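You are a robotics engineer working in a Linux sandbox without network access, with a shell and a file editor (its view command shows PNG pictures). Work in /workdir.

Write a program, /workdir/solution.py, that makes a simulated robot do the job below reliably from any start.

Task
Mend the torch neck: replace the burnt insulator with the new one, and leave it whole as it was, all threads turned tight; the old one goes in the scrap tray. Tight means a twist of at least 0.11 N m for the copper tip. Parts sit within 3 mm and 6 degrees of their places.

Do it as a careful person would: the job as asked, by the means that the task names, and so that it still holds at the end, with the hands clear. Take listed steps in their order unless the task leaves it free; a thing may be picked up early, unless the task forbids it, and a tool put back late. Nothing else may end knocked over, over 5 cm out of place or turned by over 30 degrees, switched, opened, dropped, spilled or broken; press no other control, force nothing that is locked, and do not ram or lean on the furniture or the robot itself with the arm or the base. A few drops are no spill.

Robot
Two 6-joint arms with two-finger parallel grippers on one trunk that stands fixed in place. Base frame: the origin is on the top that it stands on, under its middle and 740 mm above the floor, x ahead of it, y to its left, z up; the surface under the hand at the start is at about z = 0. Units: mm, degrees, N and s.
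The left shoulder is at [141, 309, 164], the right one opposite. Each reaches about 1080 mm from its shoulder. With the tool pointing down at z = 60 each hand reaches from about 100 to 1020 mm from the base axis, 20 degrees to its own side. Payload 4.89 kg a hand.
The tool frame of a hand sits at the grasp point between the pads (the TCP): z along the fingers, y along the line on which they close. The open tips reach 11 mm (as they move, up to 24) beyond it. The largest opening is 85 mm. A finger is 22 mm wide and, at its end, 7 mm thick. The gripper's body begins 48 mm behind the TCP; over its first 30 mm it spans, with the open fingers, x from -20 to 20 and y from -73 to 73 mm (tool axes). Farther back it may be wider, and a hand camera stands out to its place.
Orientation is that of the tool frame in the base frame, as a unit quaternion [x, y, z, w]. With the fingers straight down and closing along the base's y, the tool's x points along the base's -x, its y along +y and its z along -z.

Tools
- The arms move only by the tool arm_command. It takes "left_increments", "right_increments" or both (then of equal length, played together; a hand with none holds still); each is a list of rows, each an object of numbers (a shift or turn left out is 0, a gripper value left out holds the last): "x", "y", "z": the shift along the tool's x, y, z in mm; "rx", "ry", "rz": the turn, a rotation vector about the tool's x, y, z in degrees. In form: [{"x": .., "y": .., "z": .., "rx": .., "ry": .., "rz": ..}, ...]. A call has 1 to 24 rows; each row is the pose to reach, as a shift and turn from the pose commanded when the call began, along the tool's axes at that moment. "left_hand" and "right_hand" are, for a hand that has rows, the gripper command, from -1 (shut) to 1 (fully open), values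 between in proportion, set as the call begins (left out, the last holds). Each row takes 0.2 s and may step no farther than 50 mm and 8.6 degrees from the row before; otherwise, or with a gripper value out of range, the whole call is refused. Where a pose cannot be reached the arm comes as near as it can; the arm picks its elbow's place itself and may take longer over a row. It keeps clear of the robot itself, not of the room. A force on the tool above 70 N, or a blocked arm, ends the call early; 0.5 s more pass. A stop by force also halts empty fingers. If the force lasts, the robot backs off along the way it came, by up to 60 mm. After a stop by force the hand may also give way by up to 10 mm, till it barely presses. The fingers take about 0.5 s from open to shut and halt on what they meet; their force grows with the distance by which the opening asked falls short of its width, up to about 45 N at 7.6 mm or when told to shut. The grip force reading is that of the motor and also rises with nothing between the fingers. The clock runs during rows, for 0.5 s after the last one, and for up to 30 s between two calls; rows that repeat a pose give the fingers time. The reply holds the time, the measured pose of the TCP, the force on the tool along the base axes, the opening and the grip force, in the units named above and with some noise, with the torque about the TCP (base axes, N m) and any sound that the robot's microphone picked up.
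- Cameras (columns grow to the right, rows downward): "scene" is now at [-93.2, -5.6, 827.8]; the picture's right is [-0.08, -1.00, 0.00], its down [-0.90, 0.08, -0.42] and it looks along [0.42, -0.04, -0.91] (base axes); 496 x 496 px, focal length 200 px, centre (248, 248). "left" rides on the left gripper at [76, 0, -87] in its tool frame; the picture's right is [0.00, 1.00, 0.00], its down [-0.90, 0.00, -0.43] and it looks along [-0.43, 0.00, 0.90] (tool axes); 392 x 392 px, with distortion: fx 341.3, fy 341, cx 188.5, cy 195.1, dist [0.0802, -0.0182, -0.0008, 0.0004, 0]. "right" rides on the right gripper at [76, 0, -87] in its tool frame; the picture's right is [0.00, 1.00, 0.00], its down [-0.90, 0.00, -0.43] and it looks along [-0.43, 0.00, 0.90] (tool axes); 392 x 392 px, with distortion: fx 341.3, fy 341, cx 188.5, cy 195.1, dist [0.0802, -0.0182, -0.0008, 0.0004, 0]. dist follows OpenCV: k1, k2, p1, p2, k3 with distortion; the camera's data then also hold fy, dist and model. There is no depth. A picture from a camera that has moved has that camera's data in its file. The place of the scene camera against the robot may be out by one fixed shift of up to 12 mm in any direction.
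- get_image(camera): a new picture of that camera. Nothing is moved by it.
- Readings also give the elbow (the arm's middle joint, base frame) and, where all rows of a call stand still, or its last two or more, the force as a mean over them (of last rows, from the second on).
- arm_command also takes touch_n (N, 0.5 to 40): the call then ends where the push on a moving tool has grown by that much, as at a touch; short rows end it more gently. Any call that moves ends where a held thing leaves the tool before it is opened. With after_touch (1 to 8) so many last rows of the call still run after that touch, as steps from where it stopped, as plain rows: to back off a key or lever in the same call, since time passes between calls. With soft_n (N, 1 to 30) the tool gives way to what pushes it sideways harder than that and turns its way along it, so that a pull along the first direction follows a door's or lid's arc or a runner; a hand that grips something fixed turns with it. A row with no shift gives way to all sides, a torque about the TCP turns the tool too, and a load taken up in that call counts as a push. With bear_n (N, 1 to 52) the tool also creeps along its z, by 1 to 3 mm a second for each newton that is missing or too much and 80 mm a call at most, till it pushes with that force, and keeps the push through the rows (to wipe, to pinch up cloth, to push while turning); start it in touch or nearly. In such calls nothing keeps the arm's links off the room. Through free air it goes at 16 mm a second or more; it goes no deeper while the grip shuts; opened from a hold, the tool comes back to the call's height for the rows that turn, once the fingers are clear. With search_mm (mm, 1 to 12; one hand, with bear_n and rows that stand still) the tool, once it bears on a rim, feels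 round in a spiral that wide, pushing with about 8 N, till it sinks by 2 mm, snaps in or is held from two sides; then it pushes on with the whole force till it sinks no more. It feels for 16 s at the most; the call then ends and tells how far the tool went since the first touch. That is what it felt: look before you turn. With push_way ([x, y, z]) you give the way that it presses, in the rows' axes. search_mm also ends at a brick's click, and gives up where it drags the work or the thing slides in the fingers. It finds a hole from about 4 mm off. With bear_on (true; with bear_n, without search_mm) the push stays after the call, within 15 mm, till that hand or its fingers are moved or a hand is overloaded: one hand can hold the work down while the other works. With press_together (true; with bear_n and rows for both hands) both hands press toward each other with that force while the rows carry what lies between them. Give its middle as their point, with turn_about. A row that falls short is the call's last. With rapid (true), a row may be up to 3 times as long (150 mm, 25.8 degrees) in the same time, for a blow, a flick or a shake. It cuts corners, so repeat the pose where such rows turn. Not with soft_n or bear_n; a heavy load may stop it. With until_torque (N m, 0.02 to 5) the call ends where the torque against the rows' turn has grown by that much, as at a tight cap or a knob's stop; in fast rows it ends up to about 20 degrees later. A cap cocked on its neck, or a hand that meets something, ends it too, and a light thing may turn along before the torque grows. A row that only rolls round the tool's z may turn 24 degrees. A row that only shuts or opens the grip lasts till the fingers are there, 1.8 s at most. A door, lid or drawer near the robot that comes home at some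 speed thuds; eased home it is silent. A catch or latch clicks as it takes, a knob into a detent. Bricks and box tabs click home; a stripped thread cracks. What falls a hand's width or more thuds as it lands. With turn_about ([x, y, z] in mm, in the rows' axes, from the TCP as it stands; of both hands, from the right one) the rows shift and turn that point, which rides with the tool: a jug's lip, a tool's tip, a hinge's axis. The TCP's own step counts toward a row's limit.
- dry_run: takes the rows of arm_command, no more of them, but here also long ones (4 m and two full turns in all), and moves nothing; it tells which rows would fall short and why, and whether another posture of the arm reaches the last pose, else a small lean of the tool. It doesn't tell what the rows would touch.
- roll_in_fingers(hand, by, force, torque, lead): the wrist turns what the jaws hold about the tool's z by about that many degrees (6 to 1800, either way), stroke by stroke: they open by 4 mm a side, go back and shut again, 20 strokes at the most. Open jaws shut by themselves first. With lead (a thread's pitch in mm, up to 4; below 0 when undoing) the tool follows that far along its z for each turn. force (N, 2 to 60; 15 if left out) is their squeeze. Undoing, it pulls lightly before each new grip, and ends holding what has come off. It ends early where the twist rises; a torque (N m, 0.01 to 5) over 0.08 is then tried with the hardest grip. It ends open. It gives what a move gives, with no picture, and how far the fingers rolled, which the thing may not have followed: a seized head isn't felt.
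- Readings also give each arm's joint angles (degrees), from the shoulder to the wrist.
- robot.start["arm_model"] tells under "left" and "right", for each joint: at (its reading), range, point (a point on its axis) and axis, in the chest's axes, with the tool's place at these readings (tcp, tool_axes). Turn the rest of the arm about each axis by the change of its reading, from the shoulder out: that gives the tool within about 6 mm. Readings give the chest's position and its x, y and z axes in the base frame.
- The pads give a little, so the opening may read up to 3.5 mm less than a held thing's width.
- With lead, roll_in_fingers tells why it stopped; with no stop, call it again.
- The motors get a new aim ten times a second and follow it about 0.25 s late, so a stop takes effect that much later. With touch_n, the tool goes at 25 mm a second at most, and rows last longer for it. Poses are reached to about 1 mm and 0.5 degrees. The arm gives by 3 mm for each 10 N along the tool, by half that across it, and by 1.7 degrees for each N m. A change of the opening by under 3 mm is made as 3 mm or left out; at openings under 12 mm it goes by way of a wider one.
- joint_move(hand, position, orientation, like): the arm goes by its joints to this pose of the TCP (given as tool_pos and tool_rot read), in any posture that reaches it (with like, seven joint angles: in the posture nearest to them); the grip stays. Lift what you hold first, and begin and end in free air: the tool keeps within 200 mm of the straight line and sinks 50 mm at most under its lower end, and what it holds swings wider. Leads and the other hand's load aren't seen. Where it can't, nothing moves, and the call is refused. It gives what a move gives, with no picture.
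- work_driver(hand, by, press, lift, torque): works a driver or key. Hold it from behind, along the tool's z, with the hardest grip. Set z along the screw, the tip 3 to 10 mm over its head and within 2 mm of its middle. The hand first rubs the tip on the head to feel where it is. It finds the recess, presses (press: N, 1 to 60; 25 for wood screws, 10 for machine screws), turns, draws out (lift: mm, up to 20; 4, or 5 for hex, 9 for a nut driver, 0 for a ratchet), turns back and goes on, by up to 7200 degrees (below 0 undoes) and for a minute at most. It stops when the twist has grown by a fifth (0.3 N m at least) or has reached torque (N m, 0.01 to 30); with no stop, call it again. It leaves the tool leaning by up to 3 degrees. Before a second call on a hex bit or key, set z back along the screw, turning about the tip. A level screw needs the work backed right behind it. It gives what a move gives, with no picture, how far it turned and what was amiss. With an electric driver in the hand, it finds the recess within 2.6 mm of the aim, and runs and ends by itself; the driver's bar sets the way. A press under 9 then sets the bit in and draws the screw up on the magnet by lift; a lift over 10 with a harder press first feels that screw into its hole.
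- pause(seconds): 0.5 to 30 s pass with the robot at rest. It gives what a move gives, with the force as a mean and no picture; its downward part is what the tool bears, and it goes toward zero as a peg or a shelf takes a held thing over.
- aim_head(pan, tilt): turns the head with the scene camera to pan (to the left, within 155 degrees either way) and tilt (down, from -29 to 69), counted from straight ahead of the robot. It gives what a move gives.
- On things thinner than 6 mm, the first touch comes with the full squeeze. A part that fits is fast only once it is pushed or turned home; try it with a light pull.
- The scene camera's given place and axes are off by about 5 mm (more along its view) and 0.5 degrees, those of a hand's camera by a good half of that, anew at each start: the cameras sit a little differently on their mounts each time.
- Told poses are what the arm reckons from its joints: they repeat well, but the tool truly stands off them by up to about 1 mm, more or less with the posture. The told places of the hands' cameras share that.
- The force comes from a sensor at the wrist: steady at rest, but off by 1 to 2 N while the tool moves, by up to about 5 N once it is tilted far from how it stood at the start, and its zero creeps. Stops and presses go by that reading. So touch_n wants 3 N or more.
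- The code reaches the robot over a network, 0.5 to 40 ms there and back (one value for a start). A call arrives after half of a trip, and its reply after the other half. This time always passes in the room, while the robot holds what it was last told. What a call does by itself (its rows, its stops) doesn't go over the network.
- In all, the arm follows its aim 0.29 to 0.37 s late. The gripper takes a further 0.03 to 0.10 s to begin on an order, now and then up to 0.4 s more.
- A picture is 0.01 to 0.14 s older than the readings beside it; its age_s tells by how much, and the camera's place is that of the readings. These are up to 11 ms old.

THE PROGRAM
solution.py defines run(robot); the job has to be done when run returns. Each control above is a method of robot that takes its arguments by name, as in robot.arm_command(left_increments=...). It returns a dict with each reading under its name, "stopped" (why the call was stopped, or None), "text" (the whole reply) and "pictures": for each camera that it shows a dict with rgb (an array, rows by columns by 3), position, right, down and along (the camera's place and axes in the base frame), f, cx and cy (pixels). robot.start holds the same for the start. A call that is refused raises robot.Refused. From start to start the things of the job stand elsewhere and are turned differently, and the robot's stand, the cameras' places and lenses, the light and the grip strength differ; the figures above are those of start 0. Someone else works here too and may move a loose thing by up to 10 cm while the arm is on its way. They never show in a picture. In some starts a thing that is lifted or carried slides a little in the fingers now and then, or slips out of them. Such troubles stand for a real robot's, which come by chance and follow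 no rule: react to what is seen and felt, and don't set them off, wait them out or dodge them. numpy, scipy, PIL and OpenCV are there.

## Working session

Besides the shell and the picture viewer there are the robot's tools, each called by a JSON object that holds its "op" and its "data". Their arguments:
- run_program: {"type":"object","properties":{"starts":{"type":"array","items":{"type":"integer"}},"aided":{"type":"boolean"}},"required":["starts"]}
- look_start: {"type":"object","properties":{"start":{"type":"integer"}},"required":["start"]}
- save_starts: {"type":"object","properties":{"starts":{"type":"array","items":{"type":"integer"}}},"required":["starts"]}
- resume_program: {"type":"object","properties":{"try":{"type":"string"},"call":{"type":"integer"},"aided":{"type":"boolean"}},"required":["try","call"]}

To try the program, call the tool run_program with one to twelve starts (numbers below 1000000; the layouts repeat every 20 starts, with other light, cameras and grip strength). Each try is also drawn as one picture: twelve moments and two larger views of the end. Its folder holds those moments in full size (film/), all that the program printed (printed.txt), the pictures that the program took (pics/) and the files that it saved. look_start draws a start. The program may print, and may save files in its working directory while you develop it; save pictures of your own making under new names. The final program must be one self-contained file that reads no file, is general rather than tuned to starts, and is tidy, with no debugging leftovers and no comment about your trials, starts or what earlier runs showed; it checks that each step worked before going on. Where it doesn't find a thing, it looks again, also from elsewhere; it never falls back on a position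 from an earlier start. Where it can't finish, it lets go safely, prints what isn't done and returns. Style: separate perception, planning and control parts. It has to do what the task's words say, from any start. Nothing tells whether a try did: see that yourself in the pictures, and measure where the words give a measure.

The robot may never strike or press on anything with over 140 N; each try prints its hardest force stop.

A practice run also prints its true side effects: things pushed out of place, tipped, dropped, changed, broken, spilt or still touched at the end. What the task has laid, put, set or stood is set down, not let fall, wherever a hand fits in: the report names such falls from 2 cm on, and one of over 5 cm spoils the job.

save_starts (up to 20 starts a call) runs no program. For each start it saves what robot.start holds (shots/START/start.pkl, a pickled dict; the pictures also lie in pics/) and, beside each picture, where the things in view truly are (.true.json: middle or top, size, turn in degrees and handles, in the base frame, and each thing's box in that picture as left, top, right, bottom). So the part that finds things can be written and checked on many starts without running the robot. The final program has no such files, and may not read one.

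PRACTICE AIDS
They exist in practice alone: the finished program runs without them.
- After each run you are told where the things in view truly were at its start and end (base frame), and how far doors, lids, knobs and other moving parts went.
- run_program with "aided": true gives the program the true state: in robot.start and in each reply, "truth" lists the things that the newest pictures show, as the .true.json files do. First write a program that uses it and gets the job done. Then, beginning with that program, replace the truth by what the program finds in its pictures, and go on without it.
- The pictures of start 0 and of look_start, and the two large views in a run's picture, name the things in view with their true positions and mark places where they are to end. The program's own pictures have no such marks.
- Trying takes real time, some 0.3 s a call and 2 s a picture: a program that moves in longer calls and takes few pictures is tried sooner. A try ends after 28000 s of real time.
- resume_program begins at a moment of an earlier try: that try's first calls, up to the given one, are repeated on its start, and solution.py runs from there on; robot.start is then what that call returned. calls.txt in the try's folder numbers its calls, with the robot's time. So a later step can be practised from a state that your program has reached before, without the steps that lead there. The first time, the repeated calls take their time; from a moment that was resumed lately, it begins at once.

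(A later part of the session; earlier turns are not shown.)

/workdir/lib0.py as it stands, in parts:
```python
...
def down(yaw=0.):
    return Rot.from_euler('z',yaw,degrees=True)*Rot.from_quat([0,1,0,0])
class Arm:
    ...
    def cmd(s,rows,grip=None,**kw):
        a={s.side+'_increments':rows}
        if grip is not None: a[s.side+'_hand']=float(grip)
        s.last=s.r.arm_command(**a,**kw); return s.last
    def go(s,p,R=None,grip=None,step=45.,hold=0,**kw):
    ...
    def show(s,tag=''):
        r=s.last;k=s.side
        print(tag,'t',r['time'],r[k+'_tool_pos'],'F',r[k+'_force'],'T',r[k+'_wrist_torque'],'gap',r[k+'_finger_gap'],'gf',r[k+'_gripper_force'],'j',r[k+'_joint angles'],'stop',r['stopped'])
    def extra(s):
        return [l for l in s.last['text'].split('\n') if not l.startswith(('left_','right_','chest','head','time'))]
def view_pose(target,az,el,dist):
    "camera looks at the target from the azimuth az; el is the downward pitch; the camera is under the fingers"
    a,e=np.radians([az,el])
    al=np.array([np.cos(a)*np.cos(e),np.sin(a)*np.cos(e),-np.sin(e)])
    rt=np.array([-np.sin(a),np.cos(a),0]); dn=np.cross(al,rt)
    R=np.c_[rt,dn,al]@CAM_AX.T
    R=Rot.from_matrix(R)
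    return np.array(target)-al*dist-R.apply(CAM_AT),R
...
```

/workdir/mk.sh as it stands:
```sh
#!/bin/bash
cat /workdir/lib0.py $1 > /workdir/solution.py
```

{"op": "run_program", "data": {"starts": [6], "aided": true}}

```text
start 6: the program ran to its end; ended at 24 s after 29 calls; force stops 0; side effects: none; picture: runs/003_start6/film.png
truly, at the start (base frame, mm): new insulator middle [207.0, -16.0, 8.0], turned -5.0 degrees; copper nozzle middle [305.0, 95.0, 109.0], turned -90.0 degrees; neck scrap top [381.0, -56.0, 4.0], turned 37.0 degrees; leaflet middle [528.0, 324.0, 133.0], turned -82.0 degrees; ball valve lever middle [526.0, -349.0, 48.0], turned to 0.0 degrees (shut 90.0, open 0.0); scrap tray middle [381.0, -56.0, 14.0], turned 37.0 degrees; ball valve middle [520.0, -335.0, 22.0], turned -65.0 degrees
truly, at the end (base frame, mm): new insulator middle [207.0, -16.0, 8.0], turned -5.0 degrees; copper nozzle middle [305.0, 95.0, 109.0], turned -90.0 degrees; neck scrap top [381.0, -56.0, 4.0], turned 37.0 degrees; scrap tray middle [381.0, -56.0, 14.0], turned 37.0 degrees; ball valve lever middle [526.0, -349.0, 48.0], turned to 0.0 degrees (shut 90.0, open 0.0); ball valve middle [520.0, -335.0, 22.0], turned -65.0 degrees; leaflet middle [528.0, 324.0, 133.0], turned -82.0 degrees
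truly, parts that move: ball valve lever turns from 90 (shut) to 0 (open) degrees: 0 at the start, 0 to 0 on the way, 0 at the end
[124.0, 94.0], 'yaw': 37.0}, {'name': 'scrap tray', 'centre': [381.0, -56.0, 14.0], 'size': [130.0, 100.0, 28.0], 'yaw': 37.0, 'tilt': 0, 'foot_top_z': [0.0, 28.0]}, {'name': 'ball valve lever', 'centre': [526.0, -349.0, 48.0], 'handles': [[533.0, -362.0, 51.0]], 'moves': 'turns', 'axis': [0.0, 0.0, -1.0], 'pivot': [520.0, -335.0, 45.0], 'now': 0.0, 'shut_open': [90.0, 0.0]}, {'name': 'leaflet', 'centre': [528.0, 324.0, 133.0], 'size': [420.0, 193.0, 265.0], 'yaw': -82.0, 'tilt': 0, 'foot_top_z': [0.0, 265.0]}, {'name': 'ball valve', 'centre': [520.0, -335.0, 22.0], 'size': [85.0, 34.0, 44.0], 'yaw': -65.0, 'tilt': 0, 'foot_top_z': [0.0, 45.0]}]
[{'name': 'new insulator', 'centre': [207.0, -16.0, 8.0], 'size': [22.0, 22.0, 16.0], 'yaw': -5.0, 'tilt': 0, 'foot_top_z': [0.0, 16.0]}, {'name': 'copper nozzle', 'centre': [305.0, 95.0, 109.0], 'size': [28.0, 28.0, 70.0], 'yaw': -90.0, 'tilt': 0, 'foot_top_z': [74.0, 144.0]}, {'name': 'neck scrap', 'top': [381.0, -56.0, 4.0], 'size': [124.0, 94.0], 'yaw': 37.0}, {'name': 'scrap tray', 'centre': [381.0, -56.0, 14.0], 'size': [130.0, 100.0, 28.0], 'yaw': 37.0, 'tilt': 0, 'foot_top_z': [0.0, 28.0]}, {'name': 'ball valve lever', 'centre': [526.0, -349.0, 48.0], 'handles': [[533.0, -362.0, 51.0]], 'moves': 'turns', 'axis': [0.0, 0.0, -1.0], 'pivot': [520.0, -335.0, 45.0], 'now': 0.0, 'shut_open': [90.0, 0.0]}, {'name': 'ball valve', 'centre': [520.0, -335.0, 22.0], 'size': [85.0, 34.0, 44.0], 'yaw': -65.0, 'tilt': 0, 'foot_top_z': [0.0, 45.0]}]
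[{'name': 'new insulator', 'centre': [207.0, -16.0, 8.0], 'size': [22.0, 22.0, 16.0], 'yaw': -5.0, 'tilt': 0, 'foot_top_z': [0.0, 16.0]}, {'name': 'copper nozzle', 'centre': [305.0, 95.0, 109.0], 'size': [28.0, 28.0, 70.0], 'yaw': -90.0, 'tilt': 0, 'foot_top_z': [74.0, 144.0]}, {'name': 'neck scrap', 'top': [381.0, -56.0, 4.0], 'size': [124.0, 94.0], 'yaw': 37.0}, {'name': 'scrap tray', 'centre': [381.0, -56.0, 14.0], 'size': [130.0, 100.0, 28.0], 'yaw': 37.0, 'tilt': 0, 'foot_top_z': [0.0, 28.0]}, {'name': 'ball valve lever', 'centre': [526.0, -349.0, 48.0], 'handles': [[533.0, -362.0, 51.0]], 'moves': 'turns', 'axis': [0.0, 0.0, -1.0], 'pivot': [520.0, -335.0, 45.0], 'now': 0.0, 'shut_open': [90.0, 0.0]}, {'name': 'ball valve', 'centre': [520.0, -335.0, 22.0], 'size': [85.0, 34.0, 44.0], 'yaw': -65.0, 'tilt': 0, 'foot_top_z': [0.0, 45.0]}, {'name': 'leaflet', 'centre': [528.0, 324.0, 133.0], 'size': [420.0, 193.0, 265.0], 'yaw': -82.0, 'tilt': 0, 'foot_top_z': [0.0, 265.0]}]
```

```bash
cd /workdir; ls -R runs/003_start6 | head -80; cut -c1-330 runs/003_start6/printed.txt | head -50; cat runs/003_start6/calls.txt | cut -c1-200| head; cat > mont.py <<'EOF'
import sys,cv2,numpy as np
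out,cols,scale,rot=sys.argv[1],int(sys.argv[2]),float(sys.argv[3]),int(sys.argv[4])
ims=[]
for f in sys.argv[5:]:
    im=cv2.imread(f)
    if rot: im=im[::-1,::-1]
    im=cv2.resize(im,(int(392*scale),int(392*scale)),interpolation=cv2.INTER_CUBIC)
    cv2.putText(im,f.split('/')[-3][:14]+' '+f.split('/')[-1][:-4] if f.count('/')>1 else f,(3,14),0,0.45,(0,255,0),1)
    ims.append(im)
while len(ims)%cols: ims.append(ims[0]*0)
cv2.imwrite(out,np.vstack([np.hstack(ims[i:i+cols]) for i in range(0,len(ims),cols)]))
EOF
```

```text
runs/003_start6:
calls.txt
film
film.png
pics
printed.txt
solution.py

runs/003_start6/film:
00_0s.png
01_0s.png
02_6s.png
03_6s.png
04_11s.png
05_11s.png
06_18s.png
07_18s.png
08_23s.png
09_23s.png
10_24s.png
11_24s.png

runs/003_start6/pics:
000_left.json
000_left.png
000_right.json
000_right.png
000_scene.json
000_scene.png
003_left.json
003_left.png
005_left.json
005_left.png
008_left.json
008_left.png
010_left.json
010_left.png
012_left.json
012_left.png
014_left.json
014_left.png
017_left.json
017_left.png
020_left.json
020_left.png
024_left.json
024_left.png
026_left.json
026_left.png
029_left.json
029_left.png
033_left.json
033_left.png
[{'name': 'new insulator', 'centre': [207.0, -16.0, 8.0], 'size': [22.0, 22.0, 16.0], 'yaw': -5.0, 'tilt': 0, 'foot_top_z': [0.0, 16.0]}, {'name': 'copper nozzle', 'centre': [305.0, 95.0, 109.0], 'size': [28.0, 28.0, 70.0], 'yaw': -90.0, 'tilt': 0, 'foot_top_z': [74.0, 144.0]}, {'name': 'neck scrap', 'top': [381.0, -56.0, 4.0], 
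 t 1.5 [329.8, 299.6, 399.6] F [-0.4, -0.2, -0.4] T [0.05, -0.04, 0.0] gap 85.1 gf 0.0 j [-2.9, -30.2, 0.0, 103.9, 73.9, 90.0, -2.9] stop None
time: 1.5
left_tool_pos: [329.8, 299.6, 399.6]
left_tool_rot: [0.0, 1.0, 0.0, 0.002]
left_force: [-0.4, -0.2, -0.4]
left_wrist_torque: [0.05, -0.04, 0.0]
left_finger_gap: 85.1
left_gripper_force: 0.0
left_joint angles: [-2.9, -30.2, 0.0, 103.9, 73.9, 90.0, -2.9]
left_elbow: [-152.8, 401.9, 531.0]
right_tool_pos: [550.2, -111.6, 346.7]
right_tool_rot: [0.0, 1.0, 0.0, 0.0]
right_force: [-0.2, -0.1, 0.1]
right_wrist_torque: [0.0, -0.03, 0.0]
right_finger_gap: 85.1
right_gripper_force: 0.0
right_joint angles: [18.8, 9.7, 0.0, 79.5, 89.1, 90.0, 18.8]
right_elbow: [125.8, -389.9, 583.0]
left joints allow a turn about the tool's z of: [170.0, -170.0]
chest position: [-0.0, 0.0, 163.9]
chest axes: [[1.0, 0.0001, 0.0], [-0.0001, 1.0, 0.0], [0.0, 0.0, 1.0]]
head pan, tilt: [3.7, 68.1] dict_keys([])
[435.73 454.02 276.1 ] t 3.1 [435.4, 454.2, 276.5] F [-1.1, -0.5, 1.4] T [0.07, -0.14, 0.0] gap 85.1 gf 0.0 j [-31.2, -30.8, 0.0, 128.7, 115.6, 82.6, -22.0] stop None
[448.95 359.95 276.1 ] t 4.4 [448.5, 359.9, 275.2] F [-1.3, -0.8, 1.0] T [0.14, -0.18, 0.02] gap 85.1 gf 0.0 j [-11.9, -27.0, 0.0, 127.8, 120.5, 88.9, -4.0] stop None
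[461.47 270.82 276.1 ] t 5.6 [461.7, 270.9, 276.6] F [-1.5, -0.4, 0.8] T [0.04, -0.19, -0.01] gap 85.1 gf 0.1 j [4.5, -19.6, 0.0, 123.2, 122.8, 94.0, 11.8] stop None
[474.7  176.75 276.1 ] t 6.9 [475.0, 176.5, 276.3] F [-1.7, -0.6, 0.7] T [0.08, -0.23, 0.0] gap 85.1 gf 0.0 j [18.7, -9.9, 0.0, 115.9, 123.6, 98.7, 25.5] stop None
[424.7  176.75 176.1 ] t 8.1 [424.5, 177.5, 176.5] F [-0.8, -1.0, 1.1] T [0.16, -0.11, 0.04] gap 85.1 gf 0.0 j [21.2, -9.6, 0.0, 131.7, 139.5, 99.4, 27.8] stop None
[405.21 315.39 176.1 ] t 9.6 [405.9, 315.3, 176.0] F [-0.6, -1.2, 0.9] T [0.17, -0.08, 0.02] gap 85.1 gf 0.1 j [-4.2, -26.4, 0.0, 142.8, 135.9, 91.0, 3.6] stop None
[385.73 454.02 176.1 ] t 11.0 [385.7, 453.8, 176.3] F [-0.6, -0.4, 1.4] T [0.06, -0.05, 0.0] gap 85.1 gf 0.1 j [-38.2, -37.8, 0.0, 146.4, 125.6, 80.2, -29.0] stop None
[{'name': 'new insulator', 'centre': [207.0, -16.0, 8.0], 'size': [22.0, 22.0, 16.0], 'yaw': -5.0, 'tilt': 0, 'foot_top_z': [0.0, 16.0]}, {'name': 'copper nozzle', 'centre': [305.0, 95.0, 109.0], 'size': [28.0, 28.0, 70.0], 'yaw': -90.0, 'tilt': 0, 'foot_top_z': [74.0, 144.0]}, {'name': 'neck scrap', 'top': [381.0, -56.0, 4.0], 
[{'name': 'new insulator', 'centre': [207.0, -16.0, 8.0], 'size': [22.0, 22.0, 16.0], 'yaw': -5.0, 'tilt': 0, 'foot_top_z': [0.0, 16.0]}, {'name': 'copper tip', 'centre': [305.0, 95.0, 121.0], 'size': [15.0, 15.0, 40.0], 'yaw': -90.0, 'tilt': 0, 'foot_top_z': [101.0, 141.0]}, {'name': 'copper nozzle', 'centre': [305.0, 95.0, 109
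[{'name': 'new insulator', 'centre': [207.0, -16.0, 8.0], 'size': [22.0, 22.0, 16.0], 'yaw': -5.0, 'tilt': 0, 'foot_top_z': [0.0, 16.0]}, {'name': 'copper tip', 'centre': [305.0, 95.0, 121.0], 'size': [15.0, 15.0, 40.0], 'yaw': -90.0, 'tilt': 0, 'foot_top_z': [101.0, 141.0]}, {'name': 'copper nozzle', 'centre': [305.0, 95.0, 109
[{'name': 'new insulator', 'centre': [207.0, -16.0, 8.0], 'size': [22.0, 22.0, 16.0], 'yaw': -5.0, 'tilt': 0, 'foot_top_z': [0.0, 16.0]}, {'name': 'copper nozzle', 'centre': [305.0, 95.0, 109.0], 'size': [28.0, 28.0, 70.0], 'yaw': -90.0, 'tilt': 0, 'foot_top_z': [74.0, 144.0]}, {'name': 'neck scrap', 'top': [381.0, -56.0, 4.0], 
[{'name': 'new insulator', 'centre': [207.0, -16.0, 8.0], 'size': [22.0, 22.0, 16.0], 'yaw': -5.0, 'tilt': 0, 'foot_top_z': [0.0, 16.0]}, {'name': 'copper nozzle', 'centre': [305.0, 95.0, 109.0], 'size': [28.0, 28.0, 70.0], 'yaw': -90.0, 'tilt': 0, 'foot_top_z': [74.0, 144.0]}, {'name': 'neck scrap', 'top': [381.0, -56.0, 4.0], 
1 1.5 s arm_command
2 3.1 s arm_command
3 3.1 s get_image
4 4.4 s arm_command
5 4.4 s get_image
6 5.6 s arm_command
7 5.6 s get_image
8 6.9 s arm_command
9 6.9 s get_image
10 8.1 s arm_command
```

```bash
cd /workdir; P=runs/003_start6/pics; python3 mont.py my/a.png 4 1.25 1 $P/0{03,05,08,10,17,14,12}_left.png;  python3 mont.py my/b.png 3 1.6 1 $P/0{20,24,26,29,33}_left.png
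```

```text
(no output)
```

View /workdir/my/a.png

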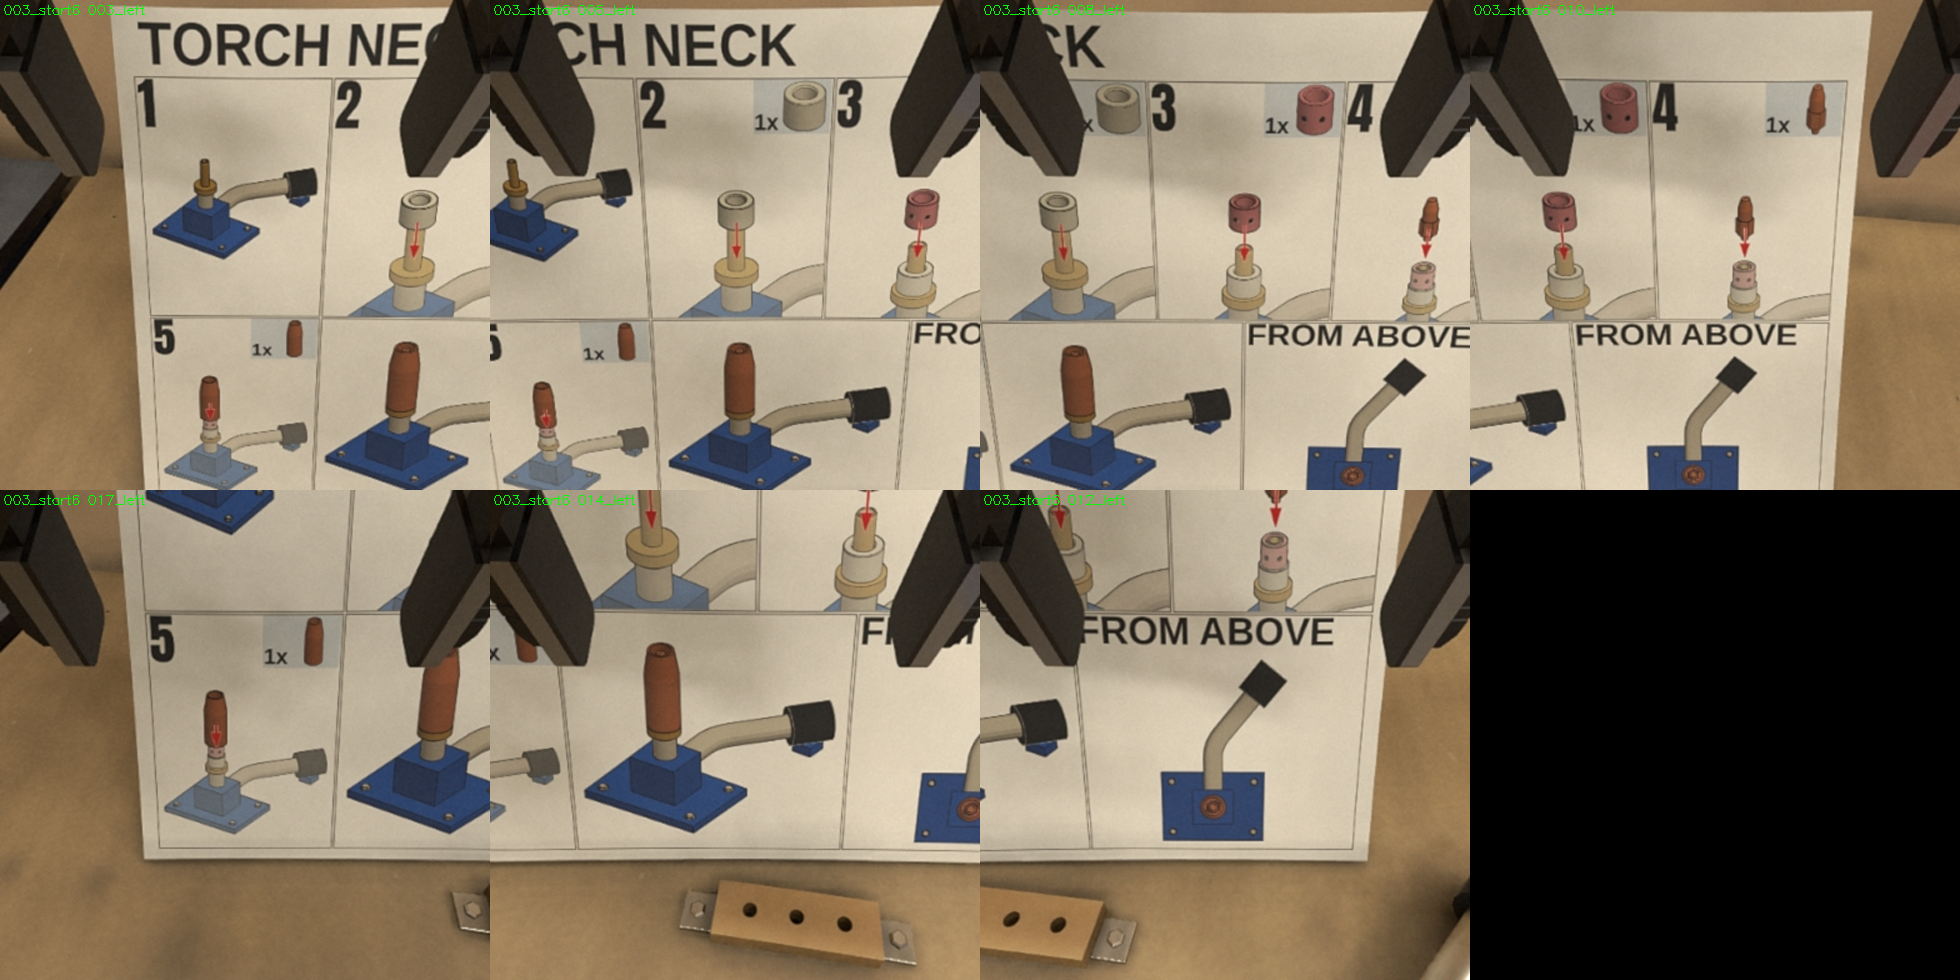

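View /workdir/my/b.png

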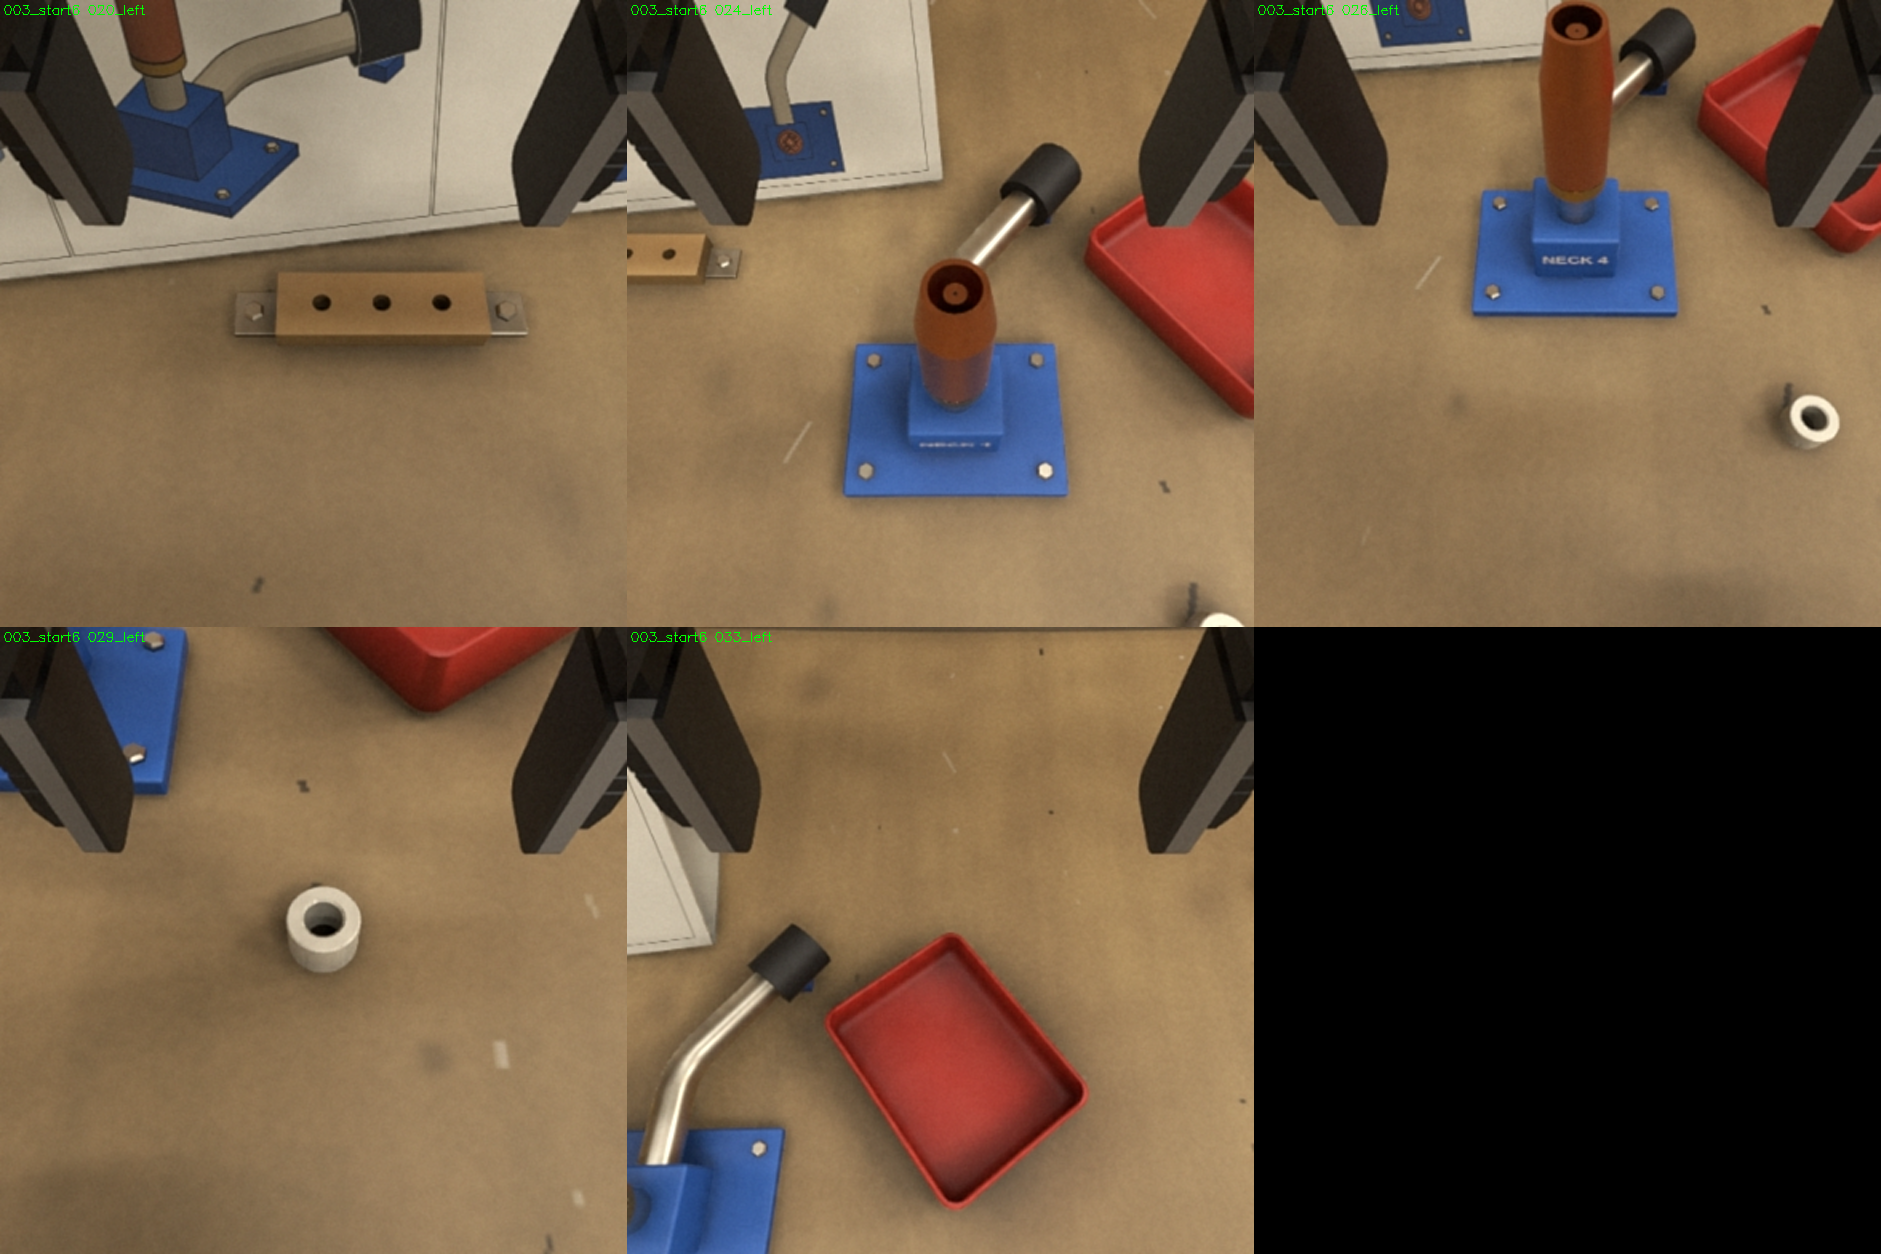

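```bash
cd /workdir; cat > e2.py <<'EOF'
def pt(r):
    for t in r.get('truth',[]):
        if any(k in t['name'] for k in ('insul','copper','diff')): print('   ',t)
def run(robot):
    L=Arm(robot,'left'); R=Arm(robot,'right')
    c=np.array([305.,95,0])
    L.go([305,95,380],down(0))
    L.go([305,95,190],down(0),grip=0.2)
    L.go([305,95,118],down(0),hold=2); L.show('pre')
    pt(robot.get_image(camera='left'))
    L.cmd([{}]*3,grip=-1); L.show('grip'); print(L.extra())
    pt(robot.get_image(camera='left'))
    for i in range(14):
        L.cmd([{'z':-2.},{'z':-2.},{'z':-2.}]); L.show('pull'); 
        if i==0: print(L.extra())
    pt(robot.get_image(camera='left'))
    L.go([305,95,215]); L.show()
    pt(robot.get_image(camera='left'))
    L.go([230,210,215]); L.show()
    L.go([230,210,60]); L.show()
    L.go([230,210,35],touch_n=4); L.show(); print(L.extra())
    L.cmd([{}]*3,grip=0.2); L.show()
    L.go([230,210,200]); L.show()
    pt(robot.get_image(camera='left'))
    L.go([305,95,200],grip=1); pt(robot.get_image(camera='left'))
    L.go([305,95,150]); pt(robot.get_image(camera='left'))
    L.go([270,95,120]); pt(robot.get_image(camera='left'))
    L.go([305,95,120]); pt(robot.get_image(camera='left'))
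    p,Rr=view_pose([305,95,105],0,25,150)
    L.go([305,95,200])
    L.go(p+[0,0,60],Rr)
    L.go(p,Rr); L.show(); pt(robot.get_image(camera='left'))
EOF
./mk.sh e2.py
```

```text
(no output)
```

{"op": "run_program", "data": {"starts": [6], "aided": true}}

```text
start 6: the program ran to its end; ended at 40 s after 41 calls; force stops 0; side effects: none; picture: runs/004_start6/film.png
truly, at the start (base frame, mm): new insulator middle [207.0, -16.0, 8.0], turned -5.0 degrees; copper nozzle middle [305.0, 95.0, 109.0], turned -90.0 degrees; neck scrap top [381.0, -56.0, 4.0], turned 37.0 degrees; leaflet middle [528.0, 324.0, 133.0], turned -82.0 degrees; ball valve lever middle [526.0, -349.0, 48.0], turned to 0.0 degrees (shut 90.0, open 0.0); scrap tray middle [381.0, -56.0, 14.0], turned 37.0 degrees; ball valve middle [520.0, -335.0, 22.0], turned -65.0 degrees
truly, at the end (base frame, mm): new insulator middle [207.0, -16.0, 8.0], turned -5.0 degrees; gas diffuser middle [305.0, 95.0, 99.0], turned -90.0 degrees; copper tip middle [305.0, 95.0, 121.0], turned -90.0 degrees; burnt insulator middle [305.0, 95.0, 82.0], turned -90.0 degrees; neck scrap top [381.0, -56.0, 4.0], turned 37.0 degrees; scrap tray middle [381.0, -56.0, 14.0], turned 37.0 degrees; leaflet middle [528.0, 324.0, 133.0], turned -82.0 degrees; ball valve lever middle [526.0, -349.0, 48.0], turned to 0.0 degrees (shut 90.0, open 0.0); ball valve middle [520.0, -335.0, 22.0], turned -65.0 degrees
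truly, parts that move: ball valve lever turns from 90 (shut) to 0 (open) degrees: 0 at the start, 0 to 0 on the way, 0 at the end
], 'size': [28.0, 28.0, 70.0], 'yaw': -90.0, 'tilt': 0, 'foot_top_z': [0.0, 70.0]}
    {'name': 'burnt insulator', 'centre': [305.0, 95.0, 82.0], 'size': [22.0, 22.0, 16.0], 'yaw': -90.0, 'tilt': 0, 'foot_top_z': [74.0, 90.0]}
    {'name': 'new insulator', 'centre': [207.0, -16.0, 8.0], 'size': [22.0, 22.0, 16.0], 'yaw': -5.0, 'tilt': 0, 'foot_top_z': [0.0, 16.0]}
    {'name': 'gas diffuser', 'centre': [305.0, 95.0, 99.0], 'size': [19.0, 19.0, 18.0], 'yaw': -90.0, 'tilt': 0, 'foot_top_z': [90.0, 108.0]}
    {'name': 'copper tip', 'centre': [305.0, 95.0, 121.0], 'size': [15.0, 15.0, 40.0], 'yaw': -90.0, 'tilt': 0, 'foot_top_z': [101.0, 141.0]}
    {'name': 'copper nozzle', 'centre': [230.0, 210.0, 35.0], 'size': [28.0, 28.0, 70.0], 'yaw': -90.0, 'tilt': 0, 'foot_top_z': [0.0, 70.0]}
    {'name': 'burnt insulator', 'centre': [305.0, 95.0, 82.0], 'size': [22.0, 22.0, 16.0], 'yaw': -90.0, 'tilt': 0, 'foot_top_z': [74.0, 90.0]}
    {'name': 'new insulator', 'centre': [207.0, -16.0, 8.0], 'size': [22.0, 22.0, 16.0], 'yaw': -5.0, 'tilt': 0, 'foot_top_z': [0.0, 16.0]}
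    {'name': 'gas diffuser', 'centre': [305.0, 95.0, 99.0], 'size': [19.0, 19.0, 18.0], 'yaw': -90.0, 'tilt': 0, 'foot_top_z': [90.0, 108.0]}
    {'name': 'copper tip', 'centre': [305.0, 95.0, 121.0], 'size': [15.0, 15.0, 40.0], 'yaw': -90.0, 'tilt': 0, 'foot_top_z': [101.0, 141.0]}
    {'name': 'copper nozzle', 'centre': [230.0, 210.0, 35.0], 'size': [28.0, 28.0, 70.0], 'yaw': -90.0, 'tilt': 0, 'foot_top_z': [0.0, 70.0]}
    {'name': 'burnt insulator', 'centre': [305.0, 95.0, 82.0], 'size': [22.0, 22.0, 16.0], 'yaw': -90.0, 'tilt': 0, 'foot_top_z': [74.0, 90.0]}
 t 40.4 [283.1, 95.1, 150.1] F [-1.9, -1.5, 2.2] T [0.19, -0.1, 0.11] gap 85.1 gf 0.1 j [54.2, -6.2, 0.0, 144.9, 164.9, 121.2, 46.4] stop None
    {'name': 'new insulator', 'centre': [207.0, -16.0, 8.0], 'size': [22.0, 22.0, 16.0], 'yaw': -5.0, 'tilt': 0, 'foot_top_z': [0.0, 16.0]}
    {'name': 'gas diffuser', 'centre': [305.0, 95.0, 99.0], 'size': [19.0, 19.0, 18.0], 'yaw': -90.0, 'tilt': 0, 'foot_top_z': [90.0, 108.0]}
    {'name': 'copper tip', 'centre': [305.0, 95.0, 121.0], 'size': [15.0, 15.0, 40.0], 'yaw': -90.0, 'tilt': 0, 'foot_top_z': [101.0, 141.0]}
    {'name': 'copper nozzle', 'centre': [230.0, 210.0, 35.0], 'size': [28.0, 28.0, 70.0], 'yaw': -90.0, 'tilt': 0, 'foot_top_z': [0.0, 70.0]}
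    {'name': 'burnt insulator', 'centre': [305.0, 95.0, 82.0], 'size': [22.0, 22.0, 16.0], 'yaw': -90.0, 'tilt': 0, 'foot_top_z': [74.0, 90.0]}
```

```bash
cd /workdir; grep -v "'name'" runs/004_start6/printed.txt | cut -c1-200; P=runs/004_start6/pics; python3 mont.py my/a.png 4 1.25 1 $(ls $P/*_left.png | tail -n +2)
```

```text
pre t 5.0 [304.6, 95.6, 117.6] F [0.0, 0.2, 0.0] T [-0.02, 0.0, 0.01] gap 51.2 gf 0.0 j [33.6, -4.8, 0.0, 130.4, 125.7, 89.8, 33.6] stop None
grip t 6.4 [304.6, 95.5, 118.0] F [-0.4, 0.3, 0.5] T [-0.05, -0.02, 0.07] gap 28.1 gf 57.3 j [33.7, -4.8, 0.0, 130.3, 125.6, 89.8, 33.7] stop None
["left joints allow a turn about the tool's z of: [200.0, -140.0]"]
pull t 7.6 [304.6, 95.5, 118.0] F [0.0, -0.8, -6.3] T [0.05, -0.09, 0.03] gap 28.1 gf 57.7 j [33.7, -4.8, 0.0, 130.3, 125.6, 89.8, 33.7] stop None
["left joints allow a turn about the tool's z of: [200.0, -140.0]"]
pull t 8.9 [304.6, 95.2, 118.7] F [0.1, -0.2, -10.5] T [0.0, -0.07, 0.03] gap 28.1 gf 57.7 j [33.6, -4.9, 0.0, 130.3, 125.5, 89.8, 33.7] stop None
pull t 10.1 [304.9, 95.2, 120.7] F [0.5, -0.6, -9.8] T [0.05, 0.01, 0.0] gap 28.1 gf 57.5 j [33.6, -5.1, 0.0, 130.1, 125.1, 89.8, 33.7] stop None
pull t 11.4 [304.8, 95.3, 122.5] F [0.4, -0.3, -9.8] T [0.0, -0.03, 0.0] gap 28.1 gf 57.8 j [33.6, -5.3, 0.0, 129.9, 124.7, 89.8, 33.7] stop None
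pull t 12.6 [304.7, 95.3, 124.8] F [0.5, -0.5, -10.2] T [0.02, -0.01, -0.02] gap 28.1 gf 57.8 j [33.6, -5.5, 0.0, 129.7, 124.3, 89.8, 33.7] stop None
pull t 13.8 [304.8, 95.3, 126.6] F [0.2, -0.6, -10.0] T [0.05, -0.03, 0.01] gap 28.1 gf 57.6 j [33.6, -5.7, 0.0, 129.6, 123.9, 89.8, 33.7] stop None
pull t 15.1 [304.6, 95.1, 128.4] F [0.3, -0.6, -10.4] T [0.07, 0.01, -0.01] gap 28.1 gf 57.4 j [33.6, -5.9, 0.0, 129.4, 123.6, 89.8, 33.7] stop None
pull t 16.3 [304.8, 95.2, 132.8] F [-0.3, -0.1, -3.3] T [0.03, -0.04, -0.02] gap 28.1 gf 57.7 j [33.6, -6.3, 0.0, 129.0, 122.8, 89.8, 33.7] stop None
pull t 17.6 [304.5, 95.3, 134.4] F [-0.3, -0.2, -4.7] T [0.04, -0.06, -0.01] gap 28.1 gf 57.4 j [33.6, -6.5, 0.0, 128.8, 122.5, 89.8, 33.7] stop None
pull t 18.8 [304.8, 95.2, 136.3] F [0.1, -0.4, -4.4] T [0.09, 0.02, 0.01] gap 28.1 gf 57.7 j [33.6, -6.6, 0.0, 128.7, 122.1, 89.8, 33.7] stop None
pull t 20.1 [304.7, 95.2, 139.4] F [-0.4, -0.2, -0.7] T [0.08, 0.0, -0.02] gap 28.1 gf 57.3 j [33.6, -6.9, 0.0, 128.3, 121.5, 89.8, 33.7] stop None
pull t 21.3 [304.8, 95.0, 141.3] F [-0.8, -0.2, -1.4] T [0.05, -0.12, -0.01] gap 28.1 gf 57.8 j [33.6, -7.1, 0.0, 128.2, 121.2, 89.8, 33.7] stop None
pull t 22.5 [304.4, 95.2, 143.5] F [0.2, -0.5, -1.4] T [0.09, 0.03, -0.01] gap 28.1 gf 57.5 j [33.6, -7.3, 0.0, 128.0, 120.8, 89.8, 33.7] stop None
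pull t 23.8 [304.7, 95.2, 145.0] F [-0.1, -0.6, -1.2] T [0.09, -0.01, 0.0] gap 28.1 gf 57.7 j [33.6, -7.4, 0.0, 127.8, 120.5, 89.8, 33.7] stop None
 t 24.8 [304.6, 95.5, 215.6] F [0.1, -0.2, -0.6] T [0.05, 0.01, -0.01] gap 28.1 gf 56.9 j [33.6, -12.1, 0.0, 120.3, 108.2, 89.8, 33.7] stop None
 t 26.3 [230.7, 209.0, 215.0] F [0.2, 0.0, -1.4] T [0.0, 0.02, 0.0] gap 28.1 gf 57.7 j [21.2, -36.7, 0.0, 133.7, 97.1, 89.8, 21.3] stop None
 t 27.7 [229.8, 211.0, 60.8] F [-0.4, -0.1, -0.8] T [0.01, -0.08, 0.01] gap 28.1 gf 57.4 j [21.1, -23.1, 0.0, 153.2, 130.2, 90.0, 21.1] stop None
 t 29.3 [229.8, 209.8, 43.4] F [0.1, -0.4, 0.4] T [0.01, -0.12, 0.0] gap 28.1 gf 57.6 j [21.4, -19.3, 0.0, 154.8, 135.7, 90.1, 21.4] stop stopped in row 1 (left hand): the force on the tool changed by
["left joints allow a turn about the tool's z of: [190.0, -150.0]", "stopped in row 1 (left hand): the force on the tool changed by as much as was asked; the commanded pose now lies on the row's line,
 t 30.8 [229.8, 209.8, 43.4] F [-0.4, 0.0, -0.4] T [0.0, -0.06, 0.0] gap 50.8 gf 0.0 j [21.4, -19.2, 0.0, 154.9, 135.8, 90.1, 21.4] stop None
 t 32.2 [230.4, 209.8, 200.2] F [-0.6, 0.3, 0.4] T [-0.05, -0.09, -0.02] gap 51.2 gf 0.0 j [21.3, -36.5, 0.0, 135.9, 99.7, 90.0, 21.3] stop None
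 t 40.4 [283.1, 95.1, 150.1] F [-1.9, -1.5, 2.2] T [0.19, -0.1, 0.11] gap 85.1 gf 0.1 j [54.2, -6.2, 0.0, 144.9, 164.9, 121.2, 46.4] stop None
```

View /workdir/my/a.png

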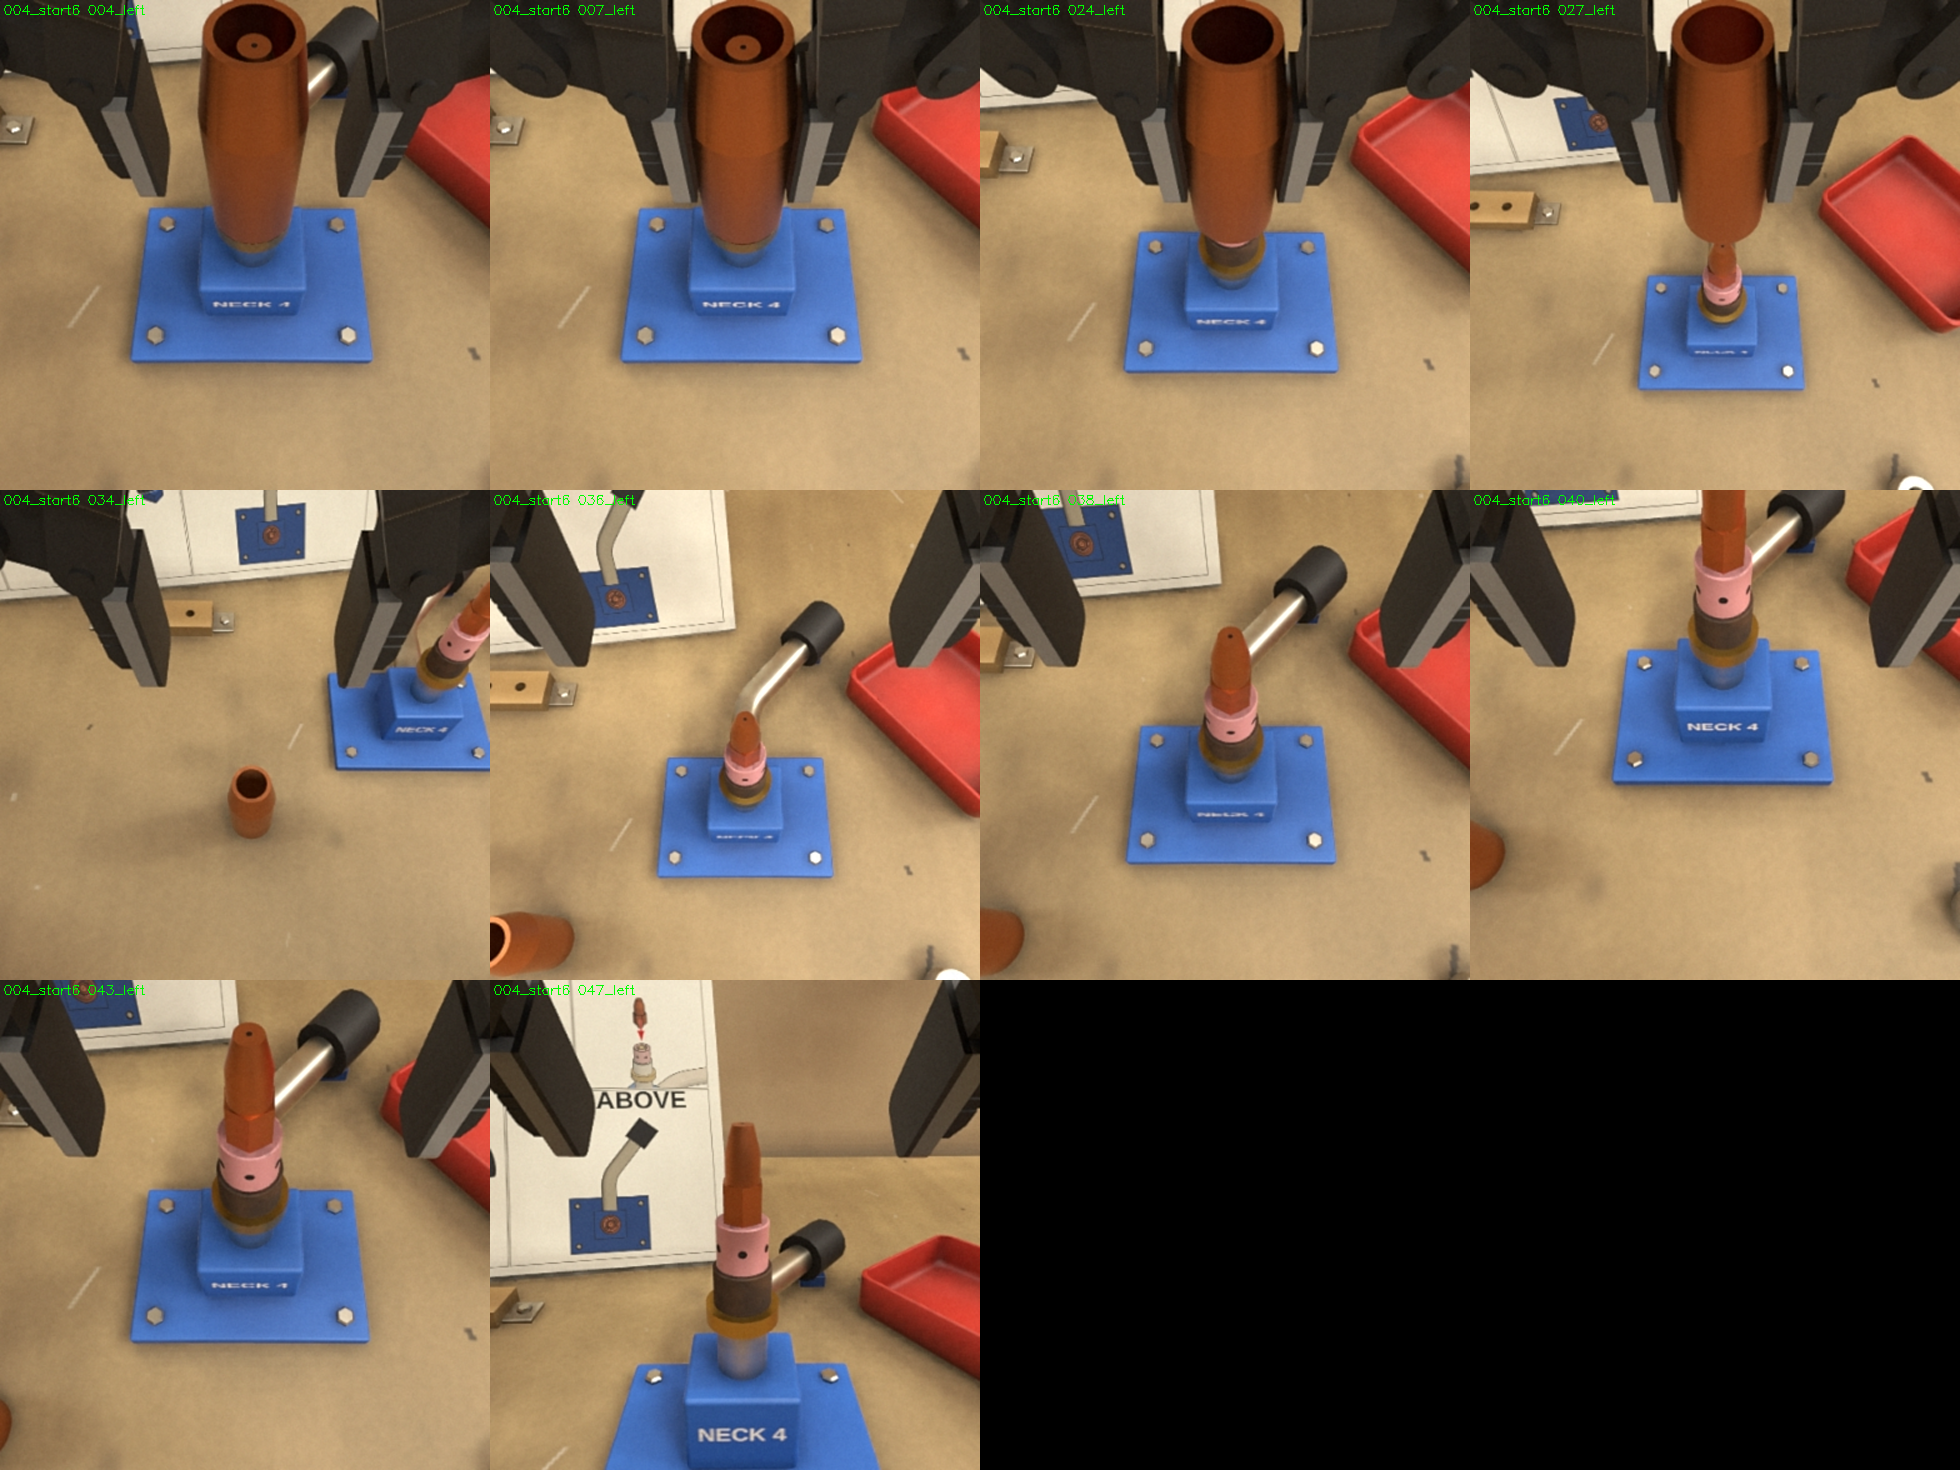

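```bash
cd /workdir; tail -16 runs/004_start6/calls.txt; grep "stopped in row" runs/004_start6/printed.txt | tail -1; cat >> lib0.py <<'EOF'
def pt(r,keys=('insul','copper','diff')):
    for t in r.get('truth',[]):
        if any(k in t['name'] for k in keys): print('   ',t['name'],t['centre'],t['yaw'],t['tilt'])
EOF
cat > e3.py <<'EOF'
def run(robot):
    L=Arm(robot,'left')
    L.go([305,95,200],down(0),grip=-0.3)
    L.go([305,95,134],down(0),hold=2); L.show('pre')
    pt(robot.get_image(camera='left'))
    L.cmd([{}]*3,grip=-1); L.show('grip'); print(L.extra())
    pt(robot.get_image(camera='left'))
    for i in range(10):
        L.cmd([{'rz':-2.}]*4); L.show('turn'); 
    pt(robot.get_image(camera='left'),['tip'])
    for i in range(4):
        L.cmd([{'rz':-10.},{'rz':-20.}]+[{'rz':-25.}]*3); L.show('turn'); 
        pt(robot.get_image(camera='left'),['tip'])
    L.cmd([{}]*3,grip=-0.4); L.show('open')
    L.go([305,95,134],down(0),hold=2); L.show('pre')
    for k in range(2):
        L.last=robot.roll_in_fingers(hand='left',by=-1800,lead=-1.0,force=20); L.show('roll'); print(L.extra())
        pt(robot.get_image(camera='left'),['tip'])
        if L.last['left_finger_gap']<16: break
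EOF
./mk.sh e3.py
```

```text
26 29.3 s arm_command
27 30.8 s arm_command
28 32.2 s arm_command
29 32.2 s get_image
30 33.7 s arm_command
31 33.7 s get_image
32 34.7 s arm_command
33 34.7 s get_image
34 35.8 s arm_command
35 35.8 s get_image
36 36.6 s arm_command
37 36.6 s get_image
38 37.7 s arm_command
39 39.3 s arm_command
40 40.4 s arm_command
41 40.4 s get_image
["left joints allow a turn about the tool's z of: [190.0, -150.0]", "stopped in row 1 (left hand): the force on the tool changed by as much as was asked; the commanded pose now lies on the row's line, as far along as the tool got"]
```

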